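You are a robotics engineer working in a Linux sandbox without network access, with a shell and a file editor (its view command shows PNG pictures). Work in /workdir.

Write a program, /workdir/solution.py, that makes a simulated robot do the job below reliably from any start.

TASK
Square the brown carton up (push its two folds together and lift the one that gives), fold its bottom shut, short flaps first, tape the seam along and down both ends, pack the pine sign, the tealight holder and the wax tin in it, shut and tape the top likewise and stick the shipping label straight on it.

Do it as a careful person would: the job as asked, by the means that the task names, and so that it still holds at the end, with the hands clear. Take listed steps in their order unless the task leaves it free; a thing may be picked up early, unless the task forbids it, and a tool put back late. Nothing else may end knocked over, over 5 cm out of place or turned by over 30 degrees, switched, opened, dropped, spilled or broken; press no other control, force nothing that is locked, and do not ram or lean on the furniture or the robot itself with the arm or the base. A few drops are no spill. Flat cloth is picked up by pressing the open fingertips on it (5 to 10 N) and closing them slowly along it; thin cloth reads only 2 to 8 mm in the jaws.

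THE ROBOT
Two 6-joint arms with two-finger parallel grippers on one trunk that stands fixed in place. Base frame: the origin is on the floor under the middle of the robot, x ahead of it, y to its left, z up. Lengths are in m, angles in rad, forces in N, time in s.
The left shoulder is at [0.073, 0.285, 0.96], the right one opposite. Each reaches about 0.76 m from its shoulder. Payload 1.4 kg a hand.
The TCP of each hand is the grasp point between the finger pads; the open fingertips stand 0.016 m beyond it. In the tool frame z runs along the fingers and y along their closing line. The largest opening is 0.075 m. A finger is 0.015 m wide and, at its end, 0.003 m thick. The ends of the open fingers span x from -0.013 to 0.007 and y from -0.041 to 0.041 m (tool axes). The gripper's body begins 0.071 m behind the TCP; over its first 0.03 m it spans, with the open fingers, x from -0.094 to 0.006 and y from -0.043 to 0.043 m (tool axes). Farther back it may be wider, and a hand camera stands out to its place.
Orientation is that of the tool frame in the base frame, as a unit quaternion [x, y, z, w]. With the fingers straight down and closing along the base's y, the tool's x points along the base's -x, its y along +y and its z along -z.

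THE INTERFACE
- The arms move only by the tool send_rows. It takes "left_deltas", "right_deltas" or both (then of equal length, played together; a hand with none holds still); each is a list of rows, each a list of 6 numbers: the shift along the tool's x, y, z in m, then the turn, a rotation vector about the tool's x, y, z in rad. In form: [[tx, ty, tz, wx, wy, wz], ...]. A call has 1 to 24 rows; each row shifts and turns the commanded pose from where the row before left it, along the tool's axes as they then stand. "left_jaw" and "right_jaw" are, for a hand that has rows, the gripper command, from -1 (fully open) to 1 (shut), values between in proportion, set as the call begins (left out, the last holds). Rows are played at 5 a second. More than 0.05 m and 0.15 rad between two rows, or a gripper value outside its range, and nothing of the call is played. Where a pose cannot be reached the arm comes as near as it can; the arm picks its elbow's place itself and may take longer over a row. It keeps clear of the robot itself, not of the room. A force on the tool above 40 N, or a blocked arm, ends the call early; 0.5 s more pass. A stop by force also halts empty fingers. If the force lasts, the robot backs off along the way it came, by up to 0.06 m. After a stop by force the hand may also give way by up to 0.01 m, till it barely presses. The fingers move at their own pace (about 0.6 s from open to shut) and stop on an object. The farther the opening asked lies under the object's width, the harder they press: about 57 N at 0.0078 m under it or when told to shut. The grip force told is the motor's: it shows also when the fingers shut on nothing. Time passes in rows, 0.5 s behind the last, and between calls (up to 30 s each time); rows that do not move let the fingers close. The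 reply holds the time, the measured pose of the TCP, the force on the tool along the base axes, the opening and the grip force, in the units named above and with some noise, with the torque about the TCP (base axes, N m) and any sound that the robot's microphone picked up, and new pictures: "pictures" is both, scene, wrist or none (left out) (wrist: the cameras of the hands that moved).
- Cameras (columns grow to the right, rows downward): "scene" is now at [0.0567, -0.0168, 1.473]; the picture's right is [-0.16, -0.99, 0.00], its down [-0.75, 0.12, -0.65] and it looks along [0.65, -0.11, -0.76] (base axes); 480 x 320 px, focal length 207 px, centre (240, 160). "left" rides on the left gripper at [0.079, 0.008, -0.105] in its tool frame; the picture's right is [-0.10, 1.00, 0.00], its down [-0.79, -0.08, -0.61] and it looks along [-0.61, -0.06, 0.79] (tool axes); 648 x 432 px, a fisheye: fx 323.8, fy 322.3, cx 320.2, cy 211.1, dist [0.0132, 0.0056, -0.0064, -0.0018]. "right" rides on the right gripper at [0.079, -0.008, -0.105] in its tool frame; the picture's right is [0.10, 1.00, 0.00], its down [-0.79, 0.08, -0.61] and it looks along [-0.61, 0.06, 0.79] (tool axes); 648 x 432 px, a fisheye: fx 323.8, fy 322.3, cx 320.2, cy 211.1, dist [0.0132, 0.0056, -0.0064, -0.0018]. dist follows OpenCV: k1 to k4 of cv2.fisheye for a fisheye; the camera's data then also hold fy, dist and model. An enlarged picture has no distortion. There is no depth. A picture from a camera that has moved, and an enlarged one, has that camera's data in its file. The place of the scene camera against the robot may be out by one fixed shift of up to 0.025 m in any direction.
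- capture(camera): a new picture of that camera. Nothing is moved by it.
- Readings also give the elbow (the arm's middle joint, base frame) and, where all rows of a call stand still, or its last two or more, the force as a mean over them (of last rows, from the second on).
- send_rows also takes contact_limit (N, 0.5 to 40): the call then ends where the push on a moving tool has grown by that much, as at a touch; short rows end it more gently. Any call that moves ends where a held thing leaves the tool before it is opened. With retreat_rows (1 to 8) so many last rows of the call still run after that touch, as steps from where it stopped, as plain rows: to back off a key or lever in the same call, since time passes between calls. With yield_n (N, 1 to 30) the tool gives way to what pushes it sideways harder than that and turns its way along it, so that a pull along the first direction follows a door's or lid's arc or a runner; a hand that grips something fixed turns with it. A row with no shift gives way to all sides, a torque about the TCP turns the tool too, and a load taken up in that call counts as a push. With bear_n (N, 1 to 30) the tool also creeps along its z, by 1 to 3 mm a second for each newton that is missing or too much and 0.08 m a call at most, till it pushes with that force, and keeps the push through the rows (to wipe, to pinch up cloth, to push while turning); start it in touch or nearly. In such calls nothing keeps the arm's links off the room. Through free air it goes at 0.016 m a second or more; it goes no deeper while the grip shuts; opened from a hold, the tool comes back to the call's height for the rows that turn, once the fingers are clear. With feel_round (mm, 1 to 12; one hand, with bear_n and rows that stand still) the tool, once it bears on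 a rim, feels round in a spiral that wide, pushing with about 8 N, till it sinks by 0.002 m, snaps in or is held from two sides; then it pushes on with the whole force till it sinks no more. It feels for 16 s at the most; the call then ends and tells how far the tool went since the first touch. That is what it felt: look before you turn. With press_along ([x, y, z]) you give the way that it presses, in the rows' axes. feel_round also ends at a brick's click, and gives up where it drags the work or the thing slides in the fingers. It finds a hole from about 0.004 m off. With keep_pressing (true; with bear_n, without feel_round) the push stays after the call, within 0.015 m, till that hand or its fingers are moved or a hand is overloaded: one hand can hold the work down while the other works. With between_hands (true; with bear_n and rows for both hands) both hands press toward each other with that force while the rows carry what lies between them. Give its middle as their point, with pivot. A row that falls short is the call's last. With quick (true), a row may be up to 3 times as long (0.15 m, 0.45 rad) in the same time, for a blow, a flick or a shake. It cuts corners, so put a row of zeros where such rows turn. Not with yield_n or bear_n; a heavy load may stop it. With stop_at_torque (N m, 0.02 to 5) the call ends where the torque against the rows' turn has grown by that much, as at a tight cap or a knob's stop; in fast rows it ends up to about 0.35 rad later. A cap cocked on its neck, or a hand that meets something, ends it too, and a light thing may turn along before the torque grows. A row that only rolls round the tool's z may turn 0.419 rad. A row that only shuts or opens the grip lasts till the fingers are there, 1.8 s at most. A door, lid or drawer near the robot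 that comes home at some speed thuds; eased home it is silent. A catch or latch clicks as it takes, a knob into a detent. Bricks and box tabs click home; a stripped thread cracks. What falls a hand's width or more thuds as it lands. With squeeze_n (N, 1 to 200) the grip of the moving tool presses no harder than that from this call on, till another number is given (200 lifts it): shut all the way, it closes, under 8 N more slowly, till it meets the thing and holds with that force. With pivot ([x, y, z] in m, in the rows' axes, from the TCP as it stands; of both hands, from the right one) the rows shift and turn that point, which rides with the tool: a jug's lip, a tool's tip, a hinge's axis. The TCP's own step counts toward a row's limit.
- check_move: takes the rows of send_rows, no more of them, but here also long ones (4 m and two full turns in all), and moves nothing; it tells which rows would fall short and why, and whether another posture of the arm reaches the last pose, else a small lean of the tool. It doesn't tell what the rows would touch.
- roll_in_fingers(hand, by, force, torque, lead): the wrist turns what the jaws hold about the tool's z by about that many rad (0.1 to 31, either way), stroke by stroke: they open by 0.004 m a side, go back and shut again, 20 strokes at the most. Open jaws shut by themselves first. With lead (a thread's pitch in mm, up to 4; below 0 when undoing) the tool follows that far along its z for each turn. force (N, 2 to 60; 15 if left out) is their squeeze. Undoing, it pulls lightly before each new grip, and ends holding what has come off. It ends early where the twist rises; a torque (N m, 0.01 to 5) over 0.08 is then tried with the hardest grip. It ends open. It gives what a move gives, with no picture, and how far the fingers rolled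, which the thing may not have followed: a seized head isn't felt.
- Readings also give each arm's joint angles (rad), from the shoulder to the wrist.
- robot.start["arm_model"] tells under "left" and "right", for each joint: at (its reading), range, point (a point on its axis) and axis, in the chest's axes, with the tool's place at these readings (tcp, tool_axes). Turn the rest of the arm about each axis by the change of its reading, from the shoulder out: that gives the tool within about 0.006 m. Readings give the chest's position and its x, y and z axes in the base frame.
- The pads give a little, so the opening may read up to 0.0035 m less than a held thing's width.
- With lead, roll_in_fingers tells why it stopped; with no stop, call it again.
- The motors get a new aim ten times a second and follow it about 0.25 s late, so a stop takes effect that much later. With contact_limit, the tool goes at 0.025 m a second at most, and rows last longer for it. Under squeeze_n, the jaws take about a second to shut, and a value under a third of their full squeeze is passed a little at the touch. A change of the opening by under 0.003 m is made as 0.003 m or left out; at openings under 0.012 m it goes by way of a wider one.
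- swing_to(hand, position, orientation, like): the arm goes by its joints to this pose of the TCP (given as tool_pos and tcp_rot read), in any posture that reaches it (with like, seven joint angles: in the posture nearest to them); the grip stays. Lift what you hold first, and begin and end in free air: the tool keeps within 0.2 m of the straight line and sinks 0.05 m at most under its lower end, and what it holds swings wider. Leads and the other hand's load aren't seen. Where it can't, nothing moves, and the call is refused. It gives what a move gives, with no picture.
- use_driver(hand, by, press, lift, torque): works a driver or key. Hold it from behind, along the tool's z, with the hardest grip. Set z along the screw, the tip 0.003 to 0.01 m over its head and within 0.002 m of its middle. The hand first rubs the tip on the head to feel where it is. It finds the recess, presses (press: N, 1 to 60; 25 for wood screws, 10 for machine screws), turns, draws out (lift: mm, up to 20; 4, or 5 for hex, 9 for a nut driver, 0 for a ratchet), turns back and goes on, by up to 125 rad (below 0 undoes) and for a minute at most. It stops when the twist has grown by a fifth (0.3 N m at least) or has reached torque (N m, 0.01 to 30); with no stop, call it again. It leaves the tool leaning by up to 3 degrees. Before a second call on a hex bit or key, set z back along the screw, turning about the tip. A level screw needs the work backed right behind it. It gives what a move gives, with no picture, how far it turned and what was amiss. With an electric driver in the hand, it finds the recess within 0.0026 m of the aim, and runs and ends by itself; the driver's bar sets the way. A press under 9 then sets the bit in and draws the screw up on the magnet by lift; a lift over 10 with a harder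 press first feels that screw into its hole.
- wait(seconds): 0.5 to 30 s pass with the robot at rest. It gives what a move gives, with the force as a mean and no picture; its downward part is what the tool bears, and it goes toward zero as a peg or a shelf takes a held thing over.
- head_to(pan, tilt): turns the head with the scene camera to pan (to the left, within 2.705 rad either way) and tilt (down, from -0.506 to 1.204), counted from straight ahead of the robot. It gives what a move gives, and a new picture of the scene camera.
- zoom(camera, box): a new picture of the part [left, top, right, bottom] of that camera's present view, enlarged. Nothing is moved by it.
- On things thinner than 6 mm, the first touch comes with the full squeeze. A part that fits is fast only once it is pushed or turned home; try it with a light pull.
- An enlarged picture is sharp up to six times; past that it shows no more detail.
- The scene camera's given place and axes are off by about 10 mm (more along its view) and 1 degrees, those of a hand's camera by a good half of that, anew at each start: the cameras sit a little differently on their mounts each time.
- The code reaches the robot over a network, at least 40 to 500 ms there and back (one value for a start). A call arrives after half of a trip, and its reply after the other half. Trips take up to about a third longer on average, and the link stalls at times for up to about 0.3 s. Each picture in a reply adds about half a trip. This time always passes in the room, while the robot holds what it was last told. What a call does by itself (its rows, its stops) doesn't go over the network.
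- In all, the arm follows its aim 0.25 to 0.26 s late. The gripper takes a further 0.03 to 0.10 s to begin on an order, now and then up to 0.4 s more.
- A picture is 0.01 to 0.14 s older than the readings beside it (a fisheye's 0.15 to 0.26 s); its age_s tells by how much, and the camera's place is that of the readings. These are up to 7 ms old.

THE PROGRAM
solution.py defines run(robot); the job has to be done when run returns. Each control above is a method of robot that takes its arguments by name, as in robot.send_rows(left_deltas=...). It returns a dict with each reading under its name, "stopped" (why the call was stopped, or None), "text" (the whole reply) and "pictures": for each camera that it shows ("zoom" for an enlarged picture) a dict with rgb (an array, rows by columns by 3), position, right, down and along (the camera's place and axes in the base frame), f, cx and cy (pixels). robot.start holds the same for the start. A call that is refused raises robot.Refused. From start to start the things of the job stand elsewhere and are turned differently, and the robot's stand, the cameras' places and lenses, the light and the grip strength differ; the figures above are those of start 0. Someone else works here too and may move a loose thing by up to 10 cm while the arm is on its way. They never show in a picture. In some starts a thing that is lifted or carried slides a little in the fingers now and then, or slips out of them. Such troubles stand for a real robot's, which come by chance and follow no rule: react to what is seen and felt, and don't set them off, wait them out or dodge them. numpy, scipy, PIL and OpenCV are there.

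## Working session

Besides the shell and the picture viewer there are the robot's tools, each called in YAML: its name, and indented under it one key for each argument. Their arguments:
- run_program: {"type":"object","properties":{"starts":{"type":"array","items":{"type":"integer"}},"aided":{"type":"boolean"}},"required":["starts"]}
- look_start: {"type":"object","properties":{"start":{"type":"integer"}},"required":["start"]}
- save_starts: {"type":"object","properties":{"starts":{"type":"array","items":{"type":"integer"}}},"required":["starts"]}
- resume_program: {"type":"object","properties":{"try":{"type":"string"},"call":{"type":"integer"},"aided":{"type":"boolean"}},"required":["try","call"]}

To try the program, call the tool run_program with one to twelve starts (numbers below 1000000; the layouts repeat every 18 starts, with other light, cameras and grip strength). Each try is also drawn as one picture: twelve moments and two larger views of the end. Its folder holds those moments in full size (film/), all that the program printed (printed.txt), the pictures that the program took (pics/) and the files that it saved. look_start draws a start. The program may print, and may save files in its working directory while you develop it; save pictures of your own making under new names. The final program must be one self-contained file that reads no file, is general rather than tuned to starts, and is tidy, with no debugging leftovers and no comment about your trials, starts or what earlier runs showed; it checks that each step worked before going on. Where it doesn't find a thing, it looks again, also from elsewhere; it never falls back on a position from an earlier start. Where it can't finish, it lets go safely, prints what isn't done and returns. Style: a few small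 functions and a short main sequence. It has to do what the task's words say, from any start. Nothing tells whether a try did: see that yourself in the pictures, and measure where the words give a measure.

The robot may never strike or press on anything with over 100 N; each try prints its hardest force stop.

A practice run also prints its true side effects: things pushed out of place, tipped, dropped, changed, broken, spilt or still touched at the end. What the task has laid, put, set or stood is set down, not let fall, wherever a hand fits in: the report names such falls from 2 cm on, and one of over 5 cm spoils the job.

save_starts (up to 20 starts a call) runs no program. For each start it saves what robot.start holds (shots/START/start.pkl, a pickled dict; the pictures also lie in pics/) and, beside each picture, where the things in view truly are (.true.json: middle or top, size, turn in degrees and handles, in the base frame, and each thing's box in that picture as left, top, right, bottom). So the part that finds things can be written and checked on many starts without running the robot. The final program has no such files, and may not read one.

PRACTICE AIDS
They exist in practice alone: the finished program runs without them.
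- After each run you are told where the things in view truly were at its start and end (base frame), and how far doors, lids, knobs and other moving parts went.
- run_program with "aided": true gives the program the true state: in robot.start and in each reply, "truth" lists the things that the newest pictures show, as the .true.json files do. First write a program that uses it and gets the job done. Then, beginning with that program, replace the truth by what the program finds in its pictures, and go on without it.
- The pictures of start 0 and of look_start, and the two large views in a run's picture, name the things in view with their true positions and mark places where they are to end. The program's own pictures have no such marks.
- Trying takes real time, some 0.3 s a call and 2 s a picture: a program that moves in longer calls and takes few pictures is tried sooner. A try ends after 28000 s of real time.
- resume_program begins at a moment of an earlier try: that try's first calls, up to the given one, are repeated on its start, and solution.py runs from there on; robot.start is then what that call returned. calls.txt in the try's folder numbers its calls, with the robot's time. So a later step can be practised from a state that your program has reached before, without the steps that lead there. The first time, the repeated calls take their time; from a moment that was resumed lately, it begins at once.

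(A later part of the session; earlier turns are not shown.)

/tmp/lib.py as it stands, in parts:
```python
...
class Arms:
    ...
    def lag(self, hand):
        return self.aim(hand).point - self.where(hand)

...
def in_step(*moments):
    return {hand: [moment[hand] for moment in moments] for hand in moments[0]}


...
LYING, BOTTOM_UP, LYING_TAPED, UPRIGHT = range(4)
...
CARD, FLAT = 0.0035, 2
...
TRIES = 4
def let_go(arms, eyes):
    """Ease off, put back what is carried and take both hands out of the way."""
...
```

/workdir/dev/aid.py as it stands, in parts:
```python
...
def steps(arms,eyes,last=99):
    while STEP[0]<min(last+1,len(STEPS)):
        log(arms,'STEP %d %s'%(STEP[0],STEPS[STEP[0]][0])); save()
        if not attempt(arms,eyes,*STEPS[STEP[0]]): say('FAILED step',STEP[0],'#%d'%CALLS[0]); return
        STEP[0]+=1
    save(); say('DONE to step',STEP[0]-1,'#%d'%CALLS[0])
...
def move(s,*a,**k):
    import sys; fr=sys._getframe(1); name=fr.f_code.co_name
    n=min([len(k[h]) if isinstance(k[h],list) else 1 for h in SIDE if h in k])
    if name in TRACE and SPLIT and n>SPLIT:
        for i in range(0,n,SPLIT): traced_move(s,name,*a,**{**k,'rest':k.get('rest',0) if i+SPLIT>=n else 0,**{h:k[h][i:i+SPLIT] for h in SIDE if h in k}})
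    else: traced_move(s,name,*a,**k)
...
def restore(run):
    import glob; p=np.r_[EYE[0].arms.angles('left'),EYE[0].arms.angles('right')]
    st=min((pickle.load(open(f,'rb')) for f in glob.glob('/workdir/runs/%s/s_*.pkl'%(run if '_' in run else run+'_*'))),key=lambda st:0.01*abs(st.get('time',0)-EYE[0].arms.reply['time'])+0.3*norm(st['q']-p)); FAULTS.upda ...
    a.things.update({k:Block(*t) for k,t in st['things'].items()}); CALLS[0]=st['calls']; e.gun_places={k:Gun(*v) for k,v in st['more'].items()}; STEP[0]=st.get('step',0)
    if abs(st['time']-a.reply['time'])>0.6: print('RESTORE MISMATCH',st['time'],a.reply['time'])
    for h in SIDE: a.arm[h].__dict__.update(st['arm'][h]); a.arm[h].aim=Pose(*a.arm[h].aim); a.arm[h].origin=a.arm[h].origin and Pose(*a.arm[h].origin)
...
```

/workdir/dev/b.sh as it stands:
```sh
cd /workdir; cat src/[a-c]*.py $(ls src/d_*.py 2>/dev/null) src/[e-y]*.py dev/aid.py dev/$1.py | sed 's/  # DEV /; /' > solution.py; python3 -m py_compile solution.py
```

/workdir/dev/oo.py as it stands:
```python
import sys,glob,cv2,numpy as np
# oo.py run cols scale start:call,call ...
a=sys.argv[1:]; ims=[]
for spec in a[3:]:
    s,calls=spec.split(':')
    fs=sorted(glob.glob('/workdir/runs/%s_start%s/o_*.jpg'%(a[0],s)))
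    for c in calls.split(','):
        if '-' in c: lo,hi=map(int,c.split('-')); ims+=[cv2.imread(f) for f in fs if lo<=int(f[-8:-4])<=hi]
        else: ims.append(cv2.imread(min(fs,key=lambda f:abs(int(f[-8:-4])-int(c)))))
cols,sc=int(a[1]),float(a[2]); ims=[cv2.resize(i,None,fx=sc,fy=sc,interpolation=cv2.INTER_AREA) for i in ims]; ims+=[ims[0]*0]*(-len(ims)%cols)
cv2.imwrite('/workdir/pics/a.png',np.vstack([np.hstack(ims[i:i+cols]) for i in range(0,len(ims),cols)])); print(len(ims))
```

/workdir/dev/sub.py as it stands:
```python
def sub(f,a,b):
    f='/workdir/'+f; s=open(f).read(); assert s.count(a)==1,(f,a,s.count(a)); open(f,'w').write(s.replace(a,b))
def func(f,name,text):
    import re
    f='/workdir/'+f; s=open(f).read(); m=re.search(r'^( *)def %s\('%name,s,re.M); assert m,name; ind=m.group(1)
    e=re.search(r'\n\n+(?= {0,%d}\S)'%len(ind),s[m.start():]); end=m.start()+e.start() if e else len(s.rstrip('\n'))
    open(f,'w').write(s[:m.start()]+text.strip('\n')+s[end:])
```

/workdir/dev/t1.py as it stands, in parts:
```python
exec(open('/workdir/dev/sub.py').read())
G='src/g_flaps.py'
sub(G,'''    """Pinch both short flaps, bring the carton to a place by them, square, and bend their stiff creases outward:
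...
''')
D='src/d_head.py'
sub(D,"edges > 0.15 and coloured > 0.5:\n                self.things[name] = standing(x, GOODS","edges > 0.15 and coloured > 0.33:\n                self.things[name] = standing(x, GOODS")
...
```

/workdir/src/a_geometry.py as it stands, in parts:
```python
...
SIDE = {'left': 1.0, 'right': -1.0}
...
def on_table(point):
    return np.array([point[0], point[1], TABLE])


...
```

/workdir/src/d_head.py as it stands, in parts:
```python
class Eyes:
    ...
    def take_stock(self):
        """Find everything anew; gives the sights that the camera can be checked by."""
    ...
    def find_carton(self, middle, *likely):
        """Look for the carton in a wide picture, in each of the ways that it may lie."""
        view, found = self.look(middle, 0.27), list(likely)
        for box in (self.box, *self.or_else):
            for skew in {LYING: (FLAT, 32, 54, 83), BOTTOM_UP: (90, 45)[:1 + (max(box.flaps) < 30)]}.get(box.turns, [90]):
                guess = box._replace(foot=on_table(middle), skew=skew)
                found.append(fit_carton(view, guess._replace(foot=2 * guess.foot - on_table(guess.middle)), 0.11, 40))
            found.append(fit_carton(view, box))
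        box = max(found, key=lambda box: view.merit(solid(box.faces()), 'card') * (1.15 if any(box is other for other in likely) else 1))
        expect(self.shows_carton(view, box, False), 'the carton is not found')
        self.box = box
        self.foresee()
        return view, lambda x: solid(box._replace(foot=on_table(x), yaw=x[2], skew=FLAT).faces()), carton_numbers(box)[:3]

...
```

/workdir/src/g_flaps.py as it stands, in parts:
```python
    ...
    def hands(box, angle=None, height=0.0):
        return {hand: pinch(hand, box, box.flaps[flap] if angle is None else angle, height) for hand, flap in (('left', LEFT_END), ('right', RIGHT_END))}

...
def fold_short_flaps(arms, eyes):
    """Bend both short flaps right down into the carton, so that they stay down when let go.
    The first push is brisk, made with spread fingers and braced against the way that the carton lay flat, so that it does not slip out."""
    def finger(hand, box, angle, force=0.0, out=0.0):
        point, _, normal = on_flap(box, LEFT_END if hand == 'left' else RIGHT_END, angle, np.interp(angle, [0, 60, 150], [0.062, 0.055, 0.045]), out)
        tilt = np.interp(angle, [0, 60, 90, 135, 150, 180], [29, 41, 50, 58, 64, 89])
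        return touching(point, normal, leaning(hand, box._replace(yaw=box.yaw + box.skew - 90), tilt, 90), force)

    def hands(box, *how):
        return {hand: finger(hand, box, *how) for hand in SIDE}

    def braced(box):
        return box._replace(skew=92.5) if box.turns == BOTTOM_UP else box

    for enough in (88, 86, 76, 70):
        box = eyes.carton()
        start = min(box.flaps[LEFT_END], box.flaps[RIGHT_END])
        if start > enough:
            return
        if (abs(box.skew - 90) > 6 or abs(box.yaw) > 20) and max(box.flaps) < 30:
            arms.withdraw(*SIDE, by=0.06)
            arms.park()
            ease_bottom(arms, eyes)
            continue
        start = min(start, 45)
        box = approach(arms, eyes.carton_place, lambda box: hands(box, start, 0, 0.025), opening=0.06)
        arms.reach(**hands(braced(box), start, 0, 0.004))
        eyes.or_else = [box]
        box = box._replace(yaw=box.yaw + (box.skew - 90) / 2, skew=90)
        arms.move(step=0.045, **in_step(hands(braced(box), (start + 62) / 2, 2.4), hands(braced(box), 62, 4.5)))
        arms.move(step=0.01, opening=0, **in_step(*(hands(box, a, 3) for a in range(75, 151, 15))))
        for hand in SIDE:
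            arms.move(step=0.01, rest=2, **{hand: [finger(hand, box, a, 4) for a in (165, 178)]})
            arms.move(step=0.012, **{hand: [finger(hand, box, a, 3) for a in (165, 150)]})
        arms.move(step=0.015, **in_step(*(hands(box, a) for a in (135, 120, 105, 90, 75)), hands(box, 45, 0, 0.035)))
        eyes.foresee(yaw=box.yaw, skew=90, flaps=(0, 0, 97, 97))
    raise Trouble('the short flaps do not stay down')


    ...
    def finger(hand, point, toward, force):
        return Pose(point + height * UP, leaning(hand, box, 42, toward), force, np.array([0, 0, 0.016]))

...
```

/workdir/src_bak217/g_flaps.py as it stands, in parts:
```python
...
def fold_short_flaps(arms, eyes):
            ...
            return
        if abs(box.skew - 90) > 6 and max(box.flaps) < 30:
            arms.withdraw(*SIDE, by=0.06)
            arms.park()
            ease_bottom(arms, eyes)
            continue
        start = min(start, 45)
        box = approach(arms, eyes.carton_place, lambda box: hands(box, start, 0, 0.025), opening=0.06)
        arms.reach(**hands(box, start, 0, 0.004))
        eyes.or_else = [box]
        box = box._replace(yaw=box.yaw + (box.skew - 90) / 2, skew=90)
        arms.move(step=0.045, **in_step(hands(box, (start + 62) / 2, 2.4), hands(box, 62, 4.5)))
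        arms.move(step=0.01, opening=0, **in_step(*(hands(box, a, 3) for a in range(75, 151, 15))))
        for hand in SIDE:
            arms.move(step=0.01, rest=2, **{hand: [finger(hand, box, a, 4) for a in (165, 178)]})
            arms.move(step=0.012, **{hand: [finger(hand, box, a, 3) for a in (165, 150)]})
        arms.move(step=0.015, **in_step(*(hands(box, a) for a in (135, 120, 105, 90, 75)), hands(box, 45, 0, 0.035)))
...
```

resume_program:
  try: "227_start326"
  call: 189
  aided: true

```text
start 326: the program ran to its end; ended at 444 s after 27 calls; force stops 0; side effects: order carton left bottom is still touched; order carton right bottom is still touched; picture: runs/231_start326/film.png
truly, at the start (base frame, m): brown carton middle [0.426, -0.121, 0.742], turned -82.0 degrees; pine sign middle [0.388, -0.499, 0.764], turned 94.0 degrees; brown carton inside top [0.382, -0.127, 0.818], turned -82.0 degrees; tealight holder middle [0.507, -0.446, 0.775], turned 88.0 degrees; wax tin middle [0.51, -0.544, 0.769], turned 92.0 degrees; shipping label middle [0.559, 0.344, 0.83], turned -91.0 degrees; black work board middle [0.493, 0.273, 0.747], turned -91.0 degrees; red tape gun middle [0.485, 0.205, 0.784], turned -1.0 degrees; label feeder middle [0.585, 0.344, 0.792], turned -91.0 degrees; red work board middle [0.458, -0.497, 0.747], turned 92.0 degrees; brown carton right bottom flap middle [0.367, -0.311, 0.744], turned to -0.0 degrees (shut 90.0, open 0.0); brown carton back bottom flap middle [0.359, -0.282, 0.751], turned to 0.0 degrees (shut 90.0, open 0.0); brown carton back wall middle [0.447, -0.269, 0.751], turned to 178.0 degrees (shut 90.0, open 0.0)
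truly, at the end (base frame, m): brown carton middle [0.297, -0.015, 0.866], turned -85.0 degrees; brown carton inside top [0.373, -0.008, 0.911], turned -85.0 degrees; brown carton left bottom flap middle [0.366, 0.058, 0.923], turned to 75.5 degrees (shut 90.0, open 0.0); brown carton right bottom flap middle [0.381, -0.081, 0.919], turned to 81.0 degrees (shut 90.0, open 0.0); brown carton right wall middle [0.383, -0.118, 0.866], turned to 87.0 degrees (shut 90.0, open 0.0); brown carton left wall middle [0.365, 0.095, 0.866], turned to 87.0 degrees (shut 90.0, open 0.0); brown carton front bottom flap middle [0.296, -0.015, 0.955], turned to -2.0 degrees (shut 90.0, open 0.0); brown carton back bottom flap middle [0.454, -0.009, 0.955], turned to -5.2 degrees (shut 90.0, open 0.0); brown carton back wall middle [0.45, -0.009, 0.866], turned to 93.0 degrees (shut 90.0, open 0.0); brown carton right top flap middle [0.383, -0.118, 0.782], turned to 0.2 degrees (shut 90.0, open 0.0); brown carton left top flap middle [0.365, 0.094, 0.781], turned to 0.2 degrees (shut 90.0, open 0.0); brown carton front top flap middle [0.297, -0.015, 0.778], turned to 0.3 degrees (shut 90.0, open 0.0); brown carton back top flap middle [0.45, -0.009, 0.778], turned to 0.8 degrees (shut 90.0, open 0.0); black work board middle [0.493, 0.273, 0.747], turned -91.0 degrees; red tape gun middle [0.392, 0.393, 0.784], turned -75.0 degrees; carton leaflet middle [0.746, -0.146, 0.873], turned -89.0 degrees
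truly, parts that move: brown carton right bottom flap turns from 90 (shut) to 0 (open) degrees: -0 at the start, -14.8 to 81 on the way, 81 at the end; brown carton back bottom flap turns from 90 (shut) to 0 (open) degrees: 0 at the start, -5.2 to 0 on the way, -5.2 at the end; brown carton back wall turns from 90 (shut) to 0 (open) degrees: 178 at the start, 91.9 to 178 on the way, 93 at the end; brown carton left bottom flap turns from 90 (shut) to 0 (open) degrees: -14.5 at the start, -14.5 to 75.5 on the way, 75.5 at the end; brown carton front bottom flap turns from 90 (shut) to 0 (open) degrees: 0.1 at the start, -3.1 to 0.1 on the way, -2 at the end; brown carton right wall turns from 90 (shut) to 0 (open) degrees: 88.1 at the start, 85.5 to 88.1 on the way, 87 at the end; brown carton left wall turns from 90 (shut) to 0 (open) degrees: 88.1 at the start, 85.5 to 88.1 on the way, 87 at the end; brown carton right top flap turns from 90 (shut) to 0 (open) degrees: 0.2 at the start, 0.2 to 0.2 on the way, 0.2 at the end
 414 #190 BOX 1 (0.373 -0.013) y2 a88[  1  -3 -16 -12]
{'left': '(0 0 0)', 'right': '(0 1 0)'} {'left': '(2 -4 4)', 'right': '(1 1 3)'}
 426 #197  .main L(-2 -1 2)F(8 4 0) R(1 2 1)F(6 -4 0) T 1 (0.373 -0.016) y2 a88[  0  -4 -12 -12]
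-8 {'left': '(0 1 0)', 'right': '(0 1 0)'}
 428 #199  .main L(-1 -2 3)F(8 6 1) R(2 4 3)F(7 -6 1) T 1 (0.373 -0.016) y3 a87[ 0 -4 -3 -4]
2 {'left': '(1 1 0)', 'right': '(-1 1 0)'}
 430 #203  .main L(-1 0 1)F(-5 4 -2) R(3 3 4)F(7 -5 1) T 1 (0.373 -0.014) y4 a87[ 0 -4 12  9]
12 {'left': '(0 1 0)', 'right': '(0 1 0)'}
 432 #205  .main L(-2 0 -4)F(-7 5 -1) R(3 2 3)F(7 -6 3) T 1 (0.373 -0.014) y4 a87[ 0 -4 22 22]
23 {'left': '(0 0 0)', 'right': '(0 1 0)'}
 435 #209  .main L(-1 -5 2)F(-6 7 -1) R(1 7 6)F(-3 -8 -1) T 1 (0.372 -0.013) y4 a86[ 0 -4 35 33]
35 {'left': '(1 1 0)', 'right': '(-2 1 -1)'}
 437 #211  .main L(0 -12 7)F(-7 9 0) R(0 16 8)F(-6 -10 1) T 1 (0.373 -0.013) y5 a85[-1 -4 49 44]
48 {'left': '(2 1 2)', 'right': '(-3 1 -2)'}
 438 #213  .main L(0 -12 2)F(-6 9 3) R(-2 16 7)F(-6 -10 3) T 1 (0.373 -0.013) y5 a85[-3 -4 61 66]
62 {'left': '(2 1 2)', 'right': '(-4 1 -2)'}
 440 #215  .main L(-2 -11 0)F(-5 8 4) R(-2 14 3)F(-7 -9 5) T 1 (0.374 -0.012) y5 a87[-2 -5 75 81]
75 {'left': '(2 1 2)', 'right': '(-3 1 -2)'}
```

```bash
cd /workdir && python3 dev/oo.py 231 3 0.9 326:205,209,211,213,206,207 2>&1 | tail -3; grep -n "def touching" -A8 src/*.py; grep -n "def leaning" -A8 src/*.py
```

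```text
6
src/f_turn.py:10:def touching(point, normal, axes, force=0.0):
src/f_turn.py-11-    """The leading edge of the fingertips on a surface, pressing on it."""
src/f_turn.py-12-    return Pose(point, axes, -force * normal, np.array([np.interp(normal @ axes[:, 0], [-0.1, 0.1], [0.005, -0.011]), 0, 0.015]))
src/f_turn.py-13-
src/f_turn.py-14-
src/f_turn.py-15-def on_end(hand, box, point, style, out=0.0, force=0.0):
src/f_turn.py-16-    """The open jaws astride the end wall's edge: one finger's pad on that wall, across from a point in the carton's middle plane.
src/f_turn.py-17-    The pad grips only if the fingers lean by 40 degrees or more."""
src/f_turn.py-18-    outward, pad = SIDE[hand] * box.along, np.array([-0.003, -0.0375 * sin(style[2]), 0.016])
src/e_square.py:121:def leaning_place(arms, box):
src/e_square.py-122-    """How far to the side the carton is leant over: where both hands have room beside it."""
src/e_square.py-123-    def merit(y):
src/e_square.py-124-        return sum(room_at_fold(arms, hand, box._replace(foot=on_table([box.foot[0], y]))) for hand in SIDE) - 0.02 * y
src/e_square.py-125-
src/e_square.py-126-    return max(np.arange(-0.09, 0.06, 0.01), key=merit)
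src/e_square.py-127-
src/e_square.py-128-
src/e_square.py-129-def press_over(arms, eyes):
--
src/f_turn.py:4:def leaning(hand, box, tilt, toward, spin=0):
src/f_turn.py-5-    """Fingers at the hand's end of the carton: tilted from level toward ahead (0) or down (90), and spun about their length."""
src/f_turn.py-6-    inward, lean = -SIDE[hand] * box.along, cos(toward) * box.across - sin(toward) * UP
src/f_turn.py-7-    return frame(cos(tilt) * inward + sin(tilt) * lean, lean) @ yawed(spin)
src/f_turn.py-8-
src/f_turn.py-9-
src/f_turn.py-10-def touching(point, normal, axes, force=0.0):
src/f_turn.py-11-    """The leading edge of the fingertips on a surface, pressing on it."""
src/f_turn.py-12-    return Pose(point, axes, -force * normal, np.array([np.interp(normal @ axes[:, 0], [-0.1, 0.1], [0.005, -0.011]), 0, 0.015]))
```

View /workdir/pics/a.png

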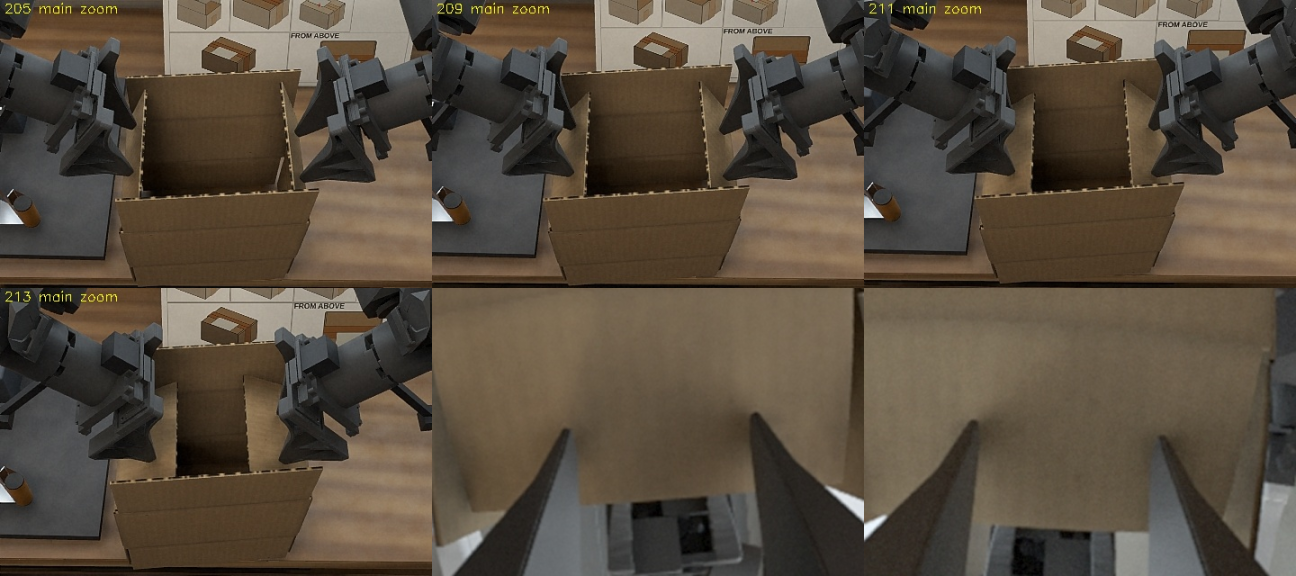

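```bash
cd /workdir && python3 - <<'E'
exec(open('/workdir/dev/sub.py').read())
sub('src/g_flaps.py','''hands(braced(box), (start + 62) / 2, 2.4), hands(braced(box), 62, 4.5)))''','''hands(box, (start + 62) / 2, 3), hands(box, 62, 6)))''')
sub('src/g_flaps.py','''hands(braced(box), start, 0, 0.004)''','''hands(box, start, 0, 0.004)''')
sub('src/g_flaps.py','''    def braced(box):
        return box._replace(skew=92.5) if box.turns == BOTTOM_UP else box

''','')
sub('src/g_flaps.py','''    The first push is brisk, made with spread fingers and braced against the way that the carton lay flat, so that it does not slip out."""''',
'''    The first push is brisk and made with spread fingers near the flaps' edges, so that the carton does not slip out sideways."""''')
sub('src/g_flaps.py','np.interp(angle, [0, 60, 150], [0.062, 0.055, 0.045])','np.interp(angle, [0, 60, 90, 150], [0.062, 0.064, 0.054, 0.045])')
E
cat > dev/m3.py <<'E'
LOUD=[1]; TRACE={'fold_short_flaps'}; SHOW='zoom'; TRIES=1; FORCES=True
def main(arms,eyes):
    restore('227_start326')
    fold_short_flaps(arms,eyes)
E
sh dev/b.sh m3
```

```text
(no output)
```

resume_program:
  try: "227_start326"
  call: 189
  aided: true

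```text
start 326: the program ran to its end; ended at 472 s after 28 calls; force stops 0; side effects: none; picture: runs/232_start326/film.png
truly, at the start (base frame, m): brown carton middle [0.426, -0.121, 0.742], turned -82.0 degrees; pine sign middle [0.388, -0.499, 0.764], turned 94.0 degrees; brown carton inside top [0.382, -0.127, 0.818], turned -82.0 degrees; tealight holder middle [0.507, -0.446, 0.775], turned 88.0 degrees; wax tin middle [0.51, -0.544, 0.769], turned 92.0 degrees; shipping label middle [0.559, 0.344, 0.83], turned -91.0 degrees; black work board middle [0.493, 0.273, 0.747], turned -91.0 degrees; red tape gun middle [0.485, 0.205, 0.784], turned -1.0 degrees; label feeder middle [0.585, 0.344, 0.792], turned -91.0 degrees; red work board middle [0.458, -0.497, 0.747], turned 92.0 degrees; brown carton right bottom flap middle [0.367, -0.311, 0.744], turned to -0.0 degrees (shut 90.0, open 0.0); brown carton back bottom flap middle [0.359, -0.282, 0.751], turned to 0.0 degrees (shut 90.0, open 0.0); brown carton back wall middle [0.447, -0.269, 0.751], turned to 178.0 degrees (shut 90.0, open 0.0)
truly, at the end (base frame, m): brown carton middle [0.322, 0.048, 0.866], turned -27.0 degrees; pine sign middle [0.388, -0.499, 0.764], turned 94.0 degrees; brown carton inside top [0.355, 0.112, 0.918], turned -27.0 degrees; tealight holder middle [0.507, -0.446, 0.775], turned 88.0 degrees; wax tin middle [0.51, -0.544, 0.769], turned 92.0 degrees; shipping label middle [0.559, 0.344, 0.83], turned -91.0 degrees; red tape gun middle [0.392, 0.393, 0.784], turned -75.0 degrees; red work board middle [0.458, -0.497, 0.747], turned 92.0 degrees; brown carton left bottom flap middle [0.279, 0.144, 0.955], turned to 21.0 degrees (shut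 90.0, open 0.0); brown carton left wall middle [0.271, 0.159, 0.874], turned to 81.7 degrees (shut 90.0, open 0.0); brown carton back bottom flap middle [0.411, 0.175, 0.969], turned to -17.4 degrees (shut 90.0, open 0.0); brown carton left top flap middle [0.275, 0.167, 0.789], turned to -0.8 degrees (shut 90.0, open 0.0); brown carton back wall middle [0.41, 0.173, 0.881], turned to 98.3 degrees (shut 90.0, open 0.0); brown carton back top flap middle [0.412, 0.176, 0.793], turned to 7.6 degrees (shut 90.0, open 0.0); black work board middle [0.493, 0.273, 0.747], turned -91.0 degrees; label feeder middle [0.585, 0.344, 0.792], turned -91.0 degrees
truly, parts that move: brown carton right bottom flap turns from 90 (shut) to 0 (open) degrees: -0 at the start, -14.8 to 56.5 on the way, 11.1 at the end; brown carton back bottom flap turns from 90 (shut) to 0 (open) degrees: 0 at the start, -33.6 to 0 on the way, -17.4 at the end; brown carton back wall turns from 90 (shut) to 0 (open) degrees: 178 at the start, 91.9 to 178 on the way, 98.3 at the end; brown carton left bottom flap turns from 90 (shut) to 0 (open) degrees: -14.5 at the start, -14.5 to 53.3 on the way, 21 at the end; brown carton front bottom flap turns from 90 (shut) to 0 (open) degrees: 0.1 at the start, -38.5 to 0.1 on the way, -34.6 at the end; brown carton right wall turns from 90 (shut) to 0 (open) degrees: 88.1 at the start, 55.6 to 88.1 on the way, 85.7 at the end; brown carton left wall turns from 90 (shut) to 0 (open) degrees: 88.1 at the start, 55.6 to 88.1 on the way, 81.7 at the end; brown carton right top flap turns from 90 (shut) to 0 (open) degrees: 0.2 at the start, -7.3 to 0.2 on the way, -1.5 at the end
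 414 #189 > fold_short_flaps
 414 #190 BOX 1 (0.373 -0.013) y2 a88[  1  -3 -16 -12]
 427 #197  .fold_ L(10 -16 0)F(-8 15 6) R(-13 22 -3)F(-3 -14 8) T 1 (0.360 -0.016) y27 a60[-24 -21  42  39]
 430 #199  .fold_ L(-4 10 -56)F(-9 9 22) R(-26 -20 -57)F(-8 -7 18) T 1 (0.397 -0.007) y31 a61[-33 -30  53  51]
 434 #201  .fold_ L(-13 -15 -42)F(0 0 16) T 1 (0.398 -0.006) y31 a65[-22 -32  46  56]
 436 #203  .fold_ L(-12 -34 -31)F(1 4 20) T 1 (0.398 -0.006) y30 a65[-16 -32  28  56]
 439 #205  .fold_ R(-15 17 -43)F(-1 0 17) T 1 (0.400 -0.016) y31 a68[-31 -22  27  48]
 441 #207  .fold_ R(-11 35 -28)F(2 -3 18) T 1 (0.401 -0.016) y32 a66[-38 -16  27  31]
 445 #209  .fold_ L(-3 5 -1)F(3 -4 -4) R(-2 -6 0)F(-3 3 -7) T 1 (0.370 -0.012) y47 a56[-26 -24  16  15] OFF 0 1 0.058
 445 #210 BOX 1 (0.408 -0.012) y30 a71[10 -5 99 24] TRUE 1 (0.370 -0.013) y47 a56[-26 -24  16  15] Q 0.92 0.04 0.59
 445 #211 BOX 1 (0.368 -0.019) y47 a46[  0  -5 -33 -16] TRUE 1 (0.370 -0.013) y47 a56[-26 -24  16  15]
 462 #214 > ease_short_flaps
 462 #215 BOX 1 (0.379 0.043) y26 a65[ 9 84 35 80] TRUE 1 (0.366 0.110) y63 a82[  9 -17  21  80] OFF -6 -0 Q 1.00 -0.02 0.42
 462 #216 BOX 1 (0.395 0.105) y69 a75[ 80  -8 -31  45] TRUE 1 (0.366 0.110) y63 a82[ 80 -17  21  45] OFF -6 -0 Q 1.00 0.05 0.59
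#216 TROUBLE the carton is not found
```

```bash
cd /workdir && python3 - <<'E'
exec(open('/workdir/dev/sub.py').read())
sub('src/g_flaps.py','''        arms.move(step=0.045, **in_step(hands(box, (start + 62) / 2, 3), hands(box, 62, 6)))''','''        arms.move(step=0.008, **in_step(*(hands(box, a, 1 + a / 15) for a in np.linspace(start, 62, 7)[1:])))''')
E
sh dev/b.sh m3
```

```text
(no output)
```

resume_program:
  try: "227_start326"
  call: 189
  aided: true

```text
start 326: the program ran to its end; ended at 452 s after 22 calls; force stops 0; side effects: none; picture: runs/233_start326/film.png
truly, at the start (base frame, m): brown carton middle [0.426, -0.121, 0.742], turned -82.0 degrees; pine sign middle [0.388, -0.499, 0.764], turned 94.0 degrees; brown carton inside top [0.382, -0.127, 0.818], turned -82.0 degrees; tealight holder middle [0.507, -0.446, 0.775], turned 88.0 degrees; wax tin middle [0.51, -0.544, 0.769], turned 92.0 degrees; shipping label middle [0.559, 0.344, 0.83], turned -91.0 degrees; black work board middle [0.493, 0.273, 0.747], turned -91.0 degrees; red tape gun middle [0.485, 0.205, 0.784], turned -1.0 degrees; label feeder middle [0.585, 0.344, 0.792], turned -91.0 degrees; red work board middle [0.458, -0.497, 0.747], turned 92.0 degrees; brown carton right bottom flap middle [0.367, -0.311, 0.744], turned to -0.0 degrees (shut 90.0, open 0.0); brown carton back bottom flap middle [0.359, -0.282, 0.751], turned to 0.0 degrees (shut 90.0, open 0.0); brown carton back wall middle [0.447, -0.269, 0.751], turned to 178.0 degrees (shut 90.0, open 0.0)
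truly, at the end (base frame, m): brown carton middle [0.322, 0.028, 0.866], turned -88.0 degrees; pine sign middle [0.388, -0.499, 0.764], turned 94.0 degrees; brown carton inside top [0.399, 0.031, 0.911], turned -88.0 degrees; shipping label middle [0.559, 0.344, 0.83], turned -91.0 degrees; brown carton front bottom flap middle [0.321, 0.028, 0.955], turned to -1.4 degrees (shut 90.0, open 0.0); brown carton right bottom flap middle [0.403, -0.051, 0.939], turned to 48.4 degrees (shut 90.0, open 0.0); brown carton left bottom flap middle [0.395, 0.096, 0.912], turned to 92.2 degrees (shut 90.0, open 0.0); brown carton back bottom flap middle [0.479, 0.027, 0.955], turned to -5.1 degrees (shut 90.0, open 0.0); brown carton right wall middle [0.403, -0.079, 0.866], turned to 87.4 degrees (shut 90.0, open 0.0); brown carton left wall middle [0.396, 0.134, 0.866], turned to 87.4 degrees (shut 90.0, open 0.0); brown carton back wall middle [0.476, 0.027, 0.866], turned to 92.6 degrees (shut 90.0, open 0.0); brown carton right top flap middle [0.402, -0.079, 0.782], turned to 0.2 degrees (shut 90.0, open 0.0); brown carton left top flap middle [0.396, 0.133, 0.782], turned to 1.7 degrees (shut 90.0, open 0.0); brown carton front top flap middle [0.321, 0.028, 0.778], turned to -1.4 degrees (shut 90.0, open 0.0); brown carton back top flap middle [0.475, 0.027, 0.778], turned to 1.5 degrees (shut 90.0, open 0.0); black work board middle [0.493, 0.273, 0.747], turned -91.0 degrees
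truly, parts that move: brown carton right bottom flap turns from 90 (shut) to 0 (open) degrees: -0 at the start, -14.8 to 83.3 on the way, 48.4 at the end; brown carton back bottom flap turns from 90 (shut) to 0 (open) degrees: 0 at the start, -9.8 to 0 on the way, -5.1 at the end; brown carton back wall turns from 90 (shut) to 0 (open) degrees: 178 at the start, 91.9 to 178 on the way, 92.6 at the end; brown carton left bottom flap turns from 90 (shut) to 0 (open) degrees: -14.5 at the start, -14.5 to 138.6 on the way, 92.2 at the end; brown carton front bottom flap turns from 90 (shut) to 0 (open) degrees: 0.1 at the start, -10.5 to 0.1 on the way, -1.4 at the end; brown carton right wall turns from 90 (shut) to 0 (open) degrees: 88.1 at the start, 80.4 to 88.1 on the way, 87.4 at the end; brown carton left wall turns from 90 (shut) to 0 (open) degrees: 88.1 at the start, 80.4 to 88.1 on the way, 87.4 at the end; brown carton right top flap turns from 90 (shut) to 0 (open) degrees: 0.2 at the start, 0.2 to 0.2 on the way, 0.2 at the end
 414 #189 > fold_short_flaps
 414 #190 BOX 1 (0.373 -0.013) y2 a88[  1  -3 -16 -12]
 429 #197  .fold_ L(0 -18 1)F(-7 14 5) R(0 21 3)F(-6 -12 6) T 1 (0.379 -0.013) y10 a80[-10 -10  56  54]
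 433 #199  .fold_ L(-6 2 -7)F(-6 3 1) R(-10 -16 -46)F(-7 -7 17) T 1 (0.415 -0.004) y7 a87[ -2  -5 135  83]
 436 #201  .fold_ L(-9 2 -32)F(-3 5 10) T 1 (0.416 -0.004) y7 a87[ -2  -5 139  83]
 438 #203  .fold_ L(-5 3 -4)F(7 -7 4) T 1 (0.416 -0.004) y7 a87[ -2  -5 136  83]
 441 #205  .fold_ R(-18 -4 -51)F(-3 0 19) T 1 (0.415 -0.004) y7 a87[ -1  -5 136  76]
 443 #207  .fold_ R(-16 14 -43)F(-1 -2 22) T 1 (0.414 -0.004) y7 a87[ -1  -5 135  67]
 447 #209  .fold_ L(-2 2 0)F(-1 -2 -4) R(-2 -1 1)F(-1 2 -6) T 1 (0.399 0.027) y2 a88[-1 -5 92 48]
 447 #210 BOX 1 (0.399 0.032) y2 a87[-1 -4 96 96] TRUE 1 (0.399 0.027) y2 a88[-1 -5 92 48]
```

```bash
cd /workdir && grep -h "STEP 5" runs/227_start3{24,28,29,30}/log.txt; sed -i "s/227_start326/227_start329/" dev/m3.py; sh dev/b.sh m3; grep -h gauge runs/227_start3{26,29,24,30}/log.txt
```

```text
 417 #198 STEP 5 folding the short bottom flaps
 403 #191 STEP 5 folding the short bottom flaps
 386 #188 STEP 5 folding the short bottom flaps
 379 #196 STEP 5 folding the short bottom flaps
gauge 23 0.98 [[-0.1, -0.4, -0.2, -0.4, 0.5, -2.2], [-0.1, -0.2, 0.0, 0.9, 1.7, 1.0]] [[3.0, -10.0, 4.0], [10.0, -15.0, 8.0]]
gauge 24 1.17 [[-0.5, -0.5, -0.3, 0.5, 0.5, 0.5], [0.2, -0.3, -0.5, -4.1, -0.8, 1.1]] [[8.0, 19.0, 8.0], [-16.0, 15.0, 9.0]]
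gauge 23 1.03 [[0.0, -0.2, -0.2, -1.7, -1.9, -2.2], [-0.4, -0.2, -0.3, -0.8, 1.6, 0.2]] [[-7.0, 37.0, 6.0], [-6.0, 27.0, 6.0]]
gauge 24 1.07 [[-0.7, -0.9, 0.1, 2.3, 1.8, 1.1], [-0.3, -0.5, 0.2, 1.6, 0.4, 1.5]] [[11.0, -32.0, -1.0], [7.0, -28.0, 9.0]]
```

resume_program:
  try: "227_start329"
  call: 188
  aided: true

```text
start 329: the program ran to its end; ended at 422 s after 22 calls; force stops 0; side effects: none; picture: runs/234_start329/film.png
truly, at the start (base frame, m): brown carton middle [0.445, 0.056, 0.742], turned -104.0 degrees; pine sign middle [0.377, -0.387, 0.764], turned 84.0 degrees; brown carton inside top [0.402, 0.066, 0.818], turned -104.0 degrees; tealight holder middle [0.503, -0.353, 0.775], turned 78.0 degrees; wax tin middle [0.489, -0.45, 0.769], turned 82.0 degrees; shipping label middle [0.57, 0.445, 0.83], turned -85.0 degrees; red work board middle [0.446, -0.396, 0.747], turned 82.0 degrees; black work board middle [0.511, 0.368, 0.747], turned -85.0 degrees; red tape gun middle [0.51, 0.3, 0.784], turned 5.0 degrees; label feeder middle [0.596, 0.447, 0.792], turned -85.0 degrees; brown carton left bottom flap middle [0.369, 0.105, 0.748], turned to 0.0 degrees (shut 90.0, open 0.0)
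truly, at the end (base frame, m): brown carton middle [0.304, 0.02, 0.866], turned -91.0 degrees; pine sign middle [0.377, -0.387, 0.764], turned 84.0 degrees; brown carton inside top [0.381, 0.019, 0.911], turned -91.0 degrees; tealight holder middle [0.503, -0.353, 0.775], turned 78.0 degrees; wax tin middle [0.489, -0.45, 0.769], turned 82.0 degrees; shipping label middle [0.57, 0.445, 0.83], turned -85.0 degrees; brown carton left bottom flap middle [0.381, 0.086, 0.909], turned to 96.2 degrees (shut 90.0, open 0.0); brown carton right bottom flap middle [0.381, -0.052, 0.908], turned to 98.3 degrees (shut 90.0, open 0.0); brown carton front bottom flap middle [0.305, 0.02, 0.955], turned to 0.9 degrees (shut 90.0, open 0.0); brown carton left wall middle [0.382, 0.124, 0.866], turned to 88.4 degrees (shut 90.0, open 0.0); brown carton right wall middle [0.38, -0.09, 0.866], turned to 88.4 degrees (shut 90.0, open 0.0); brown carton back bottom flap middle [0.46, 0.014, 0.955], turned to -3.7 degrees (shut 90.0, open 0.0); brown carton back wall middle [0.458, 0.014, 0.866], turned to 91.6 degrees (shut 90.0, open 0.0); brown carton left top flap middle [0.382, 0.124, 0.782], turned to 0.0 degrees (shut 90.0, open 0.0); brown carton right top flap middle [0.38, -0.09, 0.782], turned to 0.0 degrees (shut 90.0, open 0.0); brown carton front top flap middle [0.305, 0.02, 0.778], turned to 0.6 degrees (shut 90.0, open 0.0)
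truly, parts that move: brown carton left bottom flap turns from 90 (shut) to 0 (open) degrees: 0 at the start, -44.7 to 172 on the way, 96.2 at the end; brown carton front bottom flap turns from 90 (shut) to 0 (open) degrees: 0 at the start, 0 to 1.3 on the way, 0.9 at the end; brown carton left wall turns from 90 (shut) to 0 (open) degrees: 2 at the start, 2 to 135 on the way, 88.4 at the end; brown carton back bottom flap turns from 90 (shut) to 0 (open) degrees: 0 at the start, -12.6 to 1.8 on the way, -3.7 at the end; brown carton right bottom flap turns from 90 (shut) to 0 (open) degrees: -0 at the start, -44 to 172 on the way, 98.3 at the end; brown carton back wall turns from 90 (shut) to 0 (open) degrees: 178 at the start, 45 to 178 on the way, 91.6 at the end; brown carton left top flap turns from 90 (shut) to 0 (open) degrees: 0 at the start, 0 to 0 on the way, 0 at the end; brown carton front top flap turns from 90 (shut) to 0 (open) degrees: 0 at the start, 0 to 4.9 on the way, 0.6 at the end
 386 #188 > fold_short_flaps
 386 #189 BOX 1 (0.380 0.018) y-1 a89[  0  -2 -12 -12]
 401 #196  .fold_ L(4 -15 11)F(-5 8 3) R(2 12 7)F(-7 -7 1) T 1 (0.377 0.013) y1 a89[ 1 -4 71 72]
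 404 #198  .fold_ L(-2 7 -3)F(-6 0 0) R(-3 -1 -8)F(-6 -1 0) T 1 (0.380 0.009) y0 a89[  1  -4 151 137]
 407 #200  .fold_ L(-2 2 -3)F(-5 1 -1) T 1 (0.380 0.018) y-0 a89[  1  -4 172 147]
 409 #202  .fold_ L(6 -4 8)F(6 -6 0) T 1 (0.380 0.021) y-0 a88[  1  -4 156 150]
 412 #204  .fold_ R(-2 -2 -7)F(-7 -1 -2) T 1 (0.381 0.017) y-1 a88[  1  -4 154 172]
 414 #206  .fold_ R(2 3 7)F(6 8 0) T 1 (0.382 0.016) y-0 a89[  1  -4 154 155]
 418 #208  .fold_ L(-4 2 3)F(0 -2 -4) R(-2 1 0)F(-1 2 -4) T 1 (0.381 0.017) y-1 a88[ 1 -4 96 98]
 418 #209 BOX 1 (0.383 0.018) y-1 a89[ 1 -2 95 95]
```

```bash
cd /workdir && python3 - <<'E'
exec(open('/workdir/dev/sub.py').read())
sub('src/g_flaps.py','''        arms.move(step=0.008, **in_step(*(hands(box, a, 1 + a / 15) for a in np.linspace(start, 62, 7)[1:])))''','''        arms.move(step=0.025, **in_step(hands(box, (start + 62) / 2, 2.4), hands(box, 62, 4.5)))''')
sub('src/g_flaps.py','np.interp(angle, [0, 60, 90, 150], [0.062, 0.064, 0.054, 0.045])','np.interp(angle, [29, 43, 62], [0.066, 0.05, 0.045])')
sub('src/g_flaps.py','''    The first push is brisk and made with spread fingers near the flaps' edges, so that the carton does not slip out sideways."""''',
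'''    At first the fingers are spread and roll on the flaps without sliding, so that the carton is not squeezed out sideways."""''')
E
sed -i "s/227_start329/227_start326/" dev/m3.py; sh dev/b.sh m3
```

```text
(no output)
```

resume_program:
  try: "227_start326"
  call: 189
  aided: true

```text
start 326: the program ran to its end; ended at 451 s after 22 calls; force stops 0; side effects: none; picture: runs/235_start326/film.png
truly, at the start (base frame, m): brown carton middle [0.426, -0.121, 0.742], turned -82.0 degrees; pine sign middle [0.388, -0.499, 0.764], turned 94.0 degrees; brown carton inside top [0.382, -0.127, 0.818], turned -82.0 degrees; tealight holder middle [0.507, -0.446, 0.775], turned 88.0 degrees; wax tin middle [0.51, -0.544, 0.769], turned 92.0 degrees; shipping label middle [0.559, 0.344, 0.83], turned -91.0 degrees; black work board middle [0.493, 0.273, 0.747], turned -91.0 degrees; red tape gun middle [0.485, 0.205, 0.784], turned -1.0 degrees; label feeder middle [0.585, 0.344, 0.792], turned -91.0 degrees; red work board middle [0.458, -0.497, 0.747], turned 92.0 degrees; brown carton right bottom flap middle [0.367, -0.311, 0.744], turned to -0.0 degrees (shut 90.0, open 0.0); brown carton back bottom flap middle [0.359, -0.282, 0.751], turned to 0.0 degrees (shut 90.0, open 0.0); brown carton back wall middle [0.447, -0.269, 0.751], turned to 178.0 degrees (shut 90.0, open 0.0)
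truly, at the end (base frame, m): brown carton middle [0.302, -0.021, 0.866], turned -86.0 degrees; pine sign middle [0.388, -0.499, 0.764], turned 94.0 degrees; brown carton inside top [0.379, -0.015, 0.911], turned -86.0 degrees; shipping label middle [0.559, 0.344, 0.83], turned -91.0 degrees; brown carton right bottom flap middle [0.385, -0.086, 0.907], turned to 100.1 degrees (shut 90.0, open 0.0); brown carton left bottom flap middle [0.373, 0.052, 0.909], turned to 95.8 degrees (shut 90.0, open 0.0); brown carton right wall middle [0.387, -0.123, 0.866], turned to 88.2 degrees (shut 90.0, open 0.0); brown carton left wall middle [0.371, 0.09, 0.866], turned to 88.2 degrees (shut 90.0, open 0.0); brown carton front bottom flap middle [0.301, -0.021, 0.955], turned to -1.4 degrees (shut 90.0, open 0.0); brown carton back bottom flap middle [0.459, -0.013, 0.955], turned to -5.0 degrees (shut 90.0, open 0.0); brown carton back wall middle [0.456, -0.013, 0.866], turned to 91.8 degrees (shut 90.0, open 0.0); brown carton right top flap middle [0.387, -0.123, 0.782], turned to 0.2 degrees (shut 90.0, open 0.0); brown carton left top flap middle [0.371, 0.09, 0.782], turned to 0.2 degrees (shut 90.0, open 0.0); brown carton front top flap middle [0.302, -0.021, 0.778], turned to 0.3 degrees (shut 90.0, open 0.0); brown carton back top flap middle [0.455, -0.013, 0.778], turned to 0.8 degrees (shut 90.0, open 0.0); black work board middle [0.493, 0.273, 0.747], turned -91.0 degrees
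truly, parts that move: brown carton right bottom flap turns from 90 (shut) to 0 (open) degrees: -0 at the start, -14.8 to 172 on the way, 100.1 at the end; brown carton back bottom flap turns from 90 (shut) to 0 (open) degrees: 0 at the start, -5 to 0 on the way, -5 at the end; brown carton back wall turns from 90 (shut) to 0 (open) degrees: 178 at the start, 91.4 to 178 on the way, 91.8 at the end; brown carton left bottom flap turns from 90 (shut) to 0 (open) degrees: -14.5 at the start, -14.5 to 172 on the way, 95.8 at the end; brown carton front bottom flap turns from 90 (shut) to 0 (open) degrees: 0.1 at the start, -2.4 to 0.1 on the way, -1.4 at the end; brown carton right wall turns from 90 (shut) to 0 (open) degrees: 88.1 at the start, 85.5 to 88.6 on the way, 88.2 at the end; brown carton left wall turns from 90 (shut) to 0 (open) degrees: 88.1 at the start, 85.5 to 88.6 on the way, 88.2 at the end; brown carton right top flap turns from 90 (shut) to 0 (open) degrees: 0.2 at the start, 0.2 to 0.2 on the way, 0.2 at the end
 414 #189 > fold_short_flaps
 414 #190 BOX 1 (0.373 -0.013) y2 a88[  1  -3 -16 -12]
 427 #197  .fold_ L(4 -5 -4)F(-6 8 3) R(2 6 1)F(-5 -7 4) T 1 (0.373 -0.016) y5 a85[-2 -5 56 66]
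 431 #199  .fold_ L(-6 5 -8)F(-6 3 1) R(-3 -3 -4)F(-7 -3 0) T 1 (0.381 -0.016) y4 a87[ -2  -5 140 147]
 434 #201  .fold_ L(-3 -1 -5)F(-5 3 -2) T 1 (0.380 -0.012) y5 a89[ -2  -5 172 152]
 436 #203  .fold_ L(1 -6 4)F(7 -6 2) T 1 (0.380 -0.011) y5 a88[ -1  -5 155 153]
 439 #205  .fold_ R(-1 -1 -4)F(-7 -3 -2) T 1 (0.379 -0.017) y5 a88[ -1  -5 153 172]
 442 #207  .fold_ R(3 3 5)F(6 7 2) T 1 (0.379 -0.017) y4 a88[ -1  -5 153 155]
 446 #209  .fold_ L(-3 2 -1)F(0 -1 -3) R(-3 0 1)F(1 2 -3) T 1 (0.379 -0.017) y4 a88[ -1  -5  96 100]
 446 #210 BOX 1 (0.379 -0.013) y5 a88[-1 -3 93 99]
```

```bash
cd /workdir && python3 - <<'E'
exec(open('/workdir/dev/sub.py').read())
sub('src/d_head.py','''            for skew in {LYING: (FLAT, 32, 54, 83), BOTTOM_UP: (90, 45)[:1 + (max(box.flaps) < 30)]}.get(box.turns, [90]):
                guess = box._replace(foot=on_table(middle), skew=skew)
''','''            ways = {LYING: [(0, skew) for skew in (FLAT, 32, 54, 83)], BOTTOM_UP: [(0, 90)] + [(0, 45), (60, 55)] * (max(box.flaps) < 30)}
            for spin, skew in ways.get(box.turns, [(0, 90)]):
                guess = box._replace(foot=on_table(middle), yaw=box.yaw + spin, skew=skew)
''')
sub('src/g_flaps.py','''        for hand in SIDE:
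            arms.move(step=0.01, rest=2, **{hand: [finger(hand, box, a, 4) for a in (165, 178)]})
            arms.move(step=0.012, **{hand: [finger(hand, box, a, 3) for a in (165, 150)]})
''','''        flaps = (0, 0, *(bend_down(hand, box) for hand in SIDE))
''')
sub('src/g_flaps.py','flaps=(0, 0, 97, 97))','flaps=flaps)')
sub('src/g_flaps.py','''        return {hand: finger(hand, box, *how) for hand in SIDE}

    for enough''','''        return {hand: finger(hand, box, *how) for hand in SIDE}

    def bend_down(hand, box):
        arms.move(step=0.01, rest=2, **{hand: [finger(hand, box, a, 4) for a in (165, 178)]})
        springs_back_to = 97 if arms.lag(hand)[2] > -0.035 else 45
        arms.move(step=0.012, **{hand: [finger(hand, box, a, 3) for a in (165, 150)]})
        return springs_back_to

    for enough''')
E
grep -n "^SIDE" src/a_geometry.py
cat > dev/m3.py <<'E'
LOUD=[1]; TRIES=2
def main(arms,eyes):
    restore('227_start326')
    eyes.or_else=[eyes.box._replace(flaps=(0,-3,-16,-12))]
    let_go(arms,eyes); eyes.take_stock()
    steps(arms,eyes,5)
E
sh dev/b.sh m3
```

```text
17:SIDE = {'left': 1.0, 'right': -1.0}
```

resume_program:
  try: "227_start326"
  call: 205
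  aided: true

```text
start 326: the program ran to its end; ended at 494 s after 25 calls; force stops 0; side effects: none; picture: runs/236_start326/film.png
truly, at the start (base frame, m): brown carton middle [0.426, -0.121, 0.742], turned -82.0 degrees; pine sign middle [0.388, -0.499, 0.764], turned 94.0 degrees; brown carton inside top [0.382, -0.127, 0.818], turned -82.0 degrees; tealight holder middle [0.507, -0.446, 0.775], turned 88.0 degrees; wax tin middle [0.51, -0.544, 0.769], turned 92.0 degrees; shipping label middle [0.559, 0.344, 0.83], turned -91.0 degrees; black work board middle [0.493, 0.273, 0.747], turned -91.0 degrees; red tape gun middle [0.485, 0.205, 0.784], turned -1.0 degrees; label feeder middle [0.585, 0.344, 0.792], turned -91.0 degrees; red work board middle [0.458, -0.497, 0.747], turned 92.0 degrees; brown carton right bottom flap middle [0.367, -0.311, 0.744], turned to -0.0 degrees (shut 90.0, open 0.0); brown carton back bottom flap middle [0.359, -0.282, 0.751], turned to 0.0 degrees (shut 90.0, open 0.0); brown carton back wall middle [0.447, -0.269, 0.751], turned to 178.0 degrees (shut 90.0, open 0.0)
truly, at the end (base frame, m): brown carton middle [0.325, -0.076, 0.866], turned -16.0 degrees; pine sign middle [0.388, -0.499, 0.764], turned 94.0 degrees; tealight holder middle [0.507, -0.446, 0.775], turned 88.0 degrees; wax tin middle [0.51, -0.544, 0.769], turned 92.0 degrees; shipping label middle [0.559, 0.344, 0.83], turned -91.0 degrees; red tape gun middle [0.392, 0.393, 0.784], turned -75.0 degrees; red work board middle [0.458, -0.497, 0.747], turned 92.0 degrees; black work board middle [0.493, 0.273, 0.747], turned -91.0 degrees; brown carton front bottom flap middle [0.325, -0.076, 0.955], turned to 1.2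 degrees (shut 90.0, open 0.0); label feeder middle [0.585, 0.344, 0.792], turned -91.0 degrees
truly, parts that move: brown carton right bottom flap turns from 90 (shut) to 0 (open) degrees: -0 at the start, -14.8 to 5.7 on the way, 2.6 at the end; brown carton back bottom flap turns from 90 (shut) to 0 (open) degrees: 0 at the start, -11.7 to 0 on the way, -3.1 at the end; brown carton back wall turns from 90 (shut) to 0 (open) degrees: 178 at the start, 91.9 to 178 on the way, 138.9 at the end; brown carton left bottom flap turns from 90 (shut) to 0 (open) degrees: -14.5 at the start, -14.5 to 3.1 on the way, 0.3 at the end; brown carton front bottom flap turns from 90 (shut) to 0 (open) degrees: 0.1 at the start, -0.9 to 2.7 on the way, 1.2 at the end; brown carton right wall turns from 90 (shut) to 0 (open) degrees: 88.1 at the start, 5.9 to 88.1 on the way, 41.1 at the end; brown carton left wall turns from 90 (shut) to 0 (open) degrees: 88.1 at the start, 5.9 to 88.1 on the way, 41.1 at the end; brown carton right top flap turns from 90 (shut) to 0 (open) degrees: 0.2 at the start, 0.2 to 0.2 on the way, 0.2 at the end
RESTORE MISMATCH 442.4 449.1
 449 #204 > let_go
 467 #215 BOX 1 (0.453 -0.053) y77 a38[  1   0 -31  24] ? Q 1.00 0.12 0.90
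 467 #216 STEP 5 folding the short bottom flaps
 467 #217 BOX 1 (0.425 -0.047) y73 a42[  0   0 -16  16] ? Q 0.94 0.15 0.95
Trouble folding the short bottom flaps: can't multiply sequence by non-int of type 'numpy.bool'
#218 T fold_short_flaps>carton>find_carton: can't multiply sequence by non-int of type 'numpy.bool'
 467 #219 > let_go
     #220 REACH left [0.219 0.5   1.028] [ 0.9  0.1  1.5  1.6 -0.   0.1] [-0.04]
Trouble folding the short bottom flaps: can't multiply sequence by non-int of type 'numpy.bool'
#227 T take_stock>find_carton: can't multiply sequence by non-int of type 'numpy.bool'
FAILED step 5 #228
```

```bash
cd /workdir && python3 - <<'E'
exec(open('/workdir/dev/sub.py').read())
sub('src/d_head.py','''            ways = {LYING: [(0, skew) for skew in (FLAT, 32, 54, 83)], BOTTOM_UP: [(0, 90)] + [(0, 45), (60, 55)] * (max(box.flaps) < 30)}
''','''            ways = {LYING: [(0, skew) for skew in (FLAT, 32, 54, 83)], BOTTOM_UP: [(0, 90), (0, 45), (60, 55)][:3 if max(box.flaps) < 30 else 1]}
''')
E
sh dev/b.sh m3
```

```text
(no output)
```

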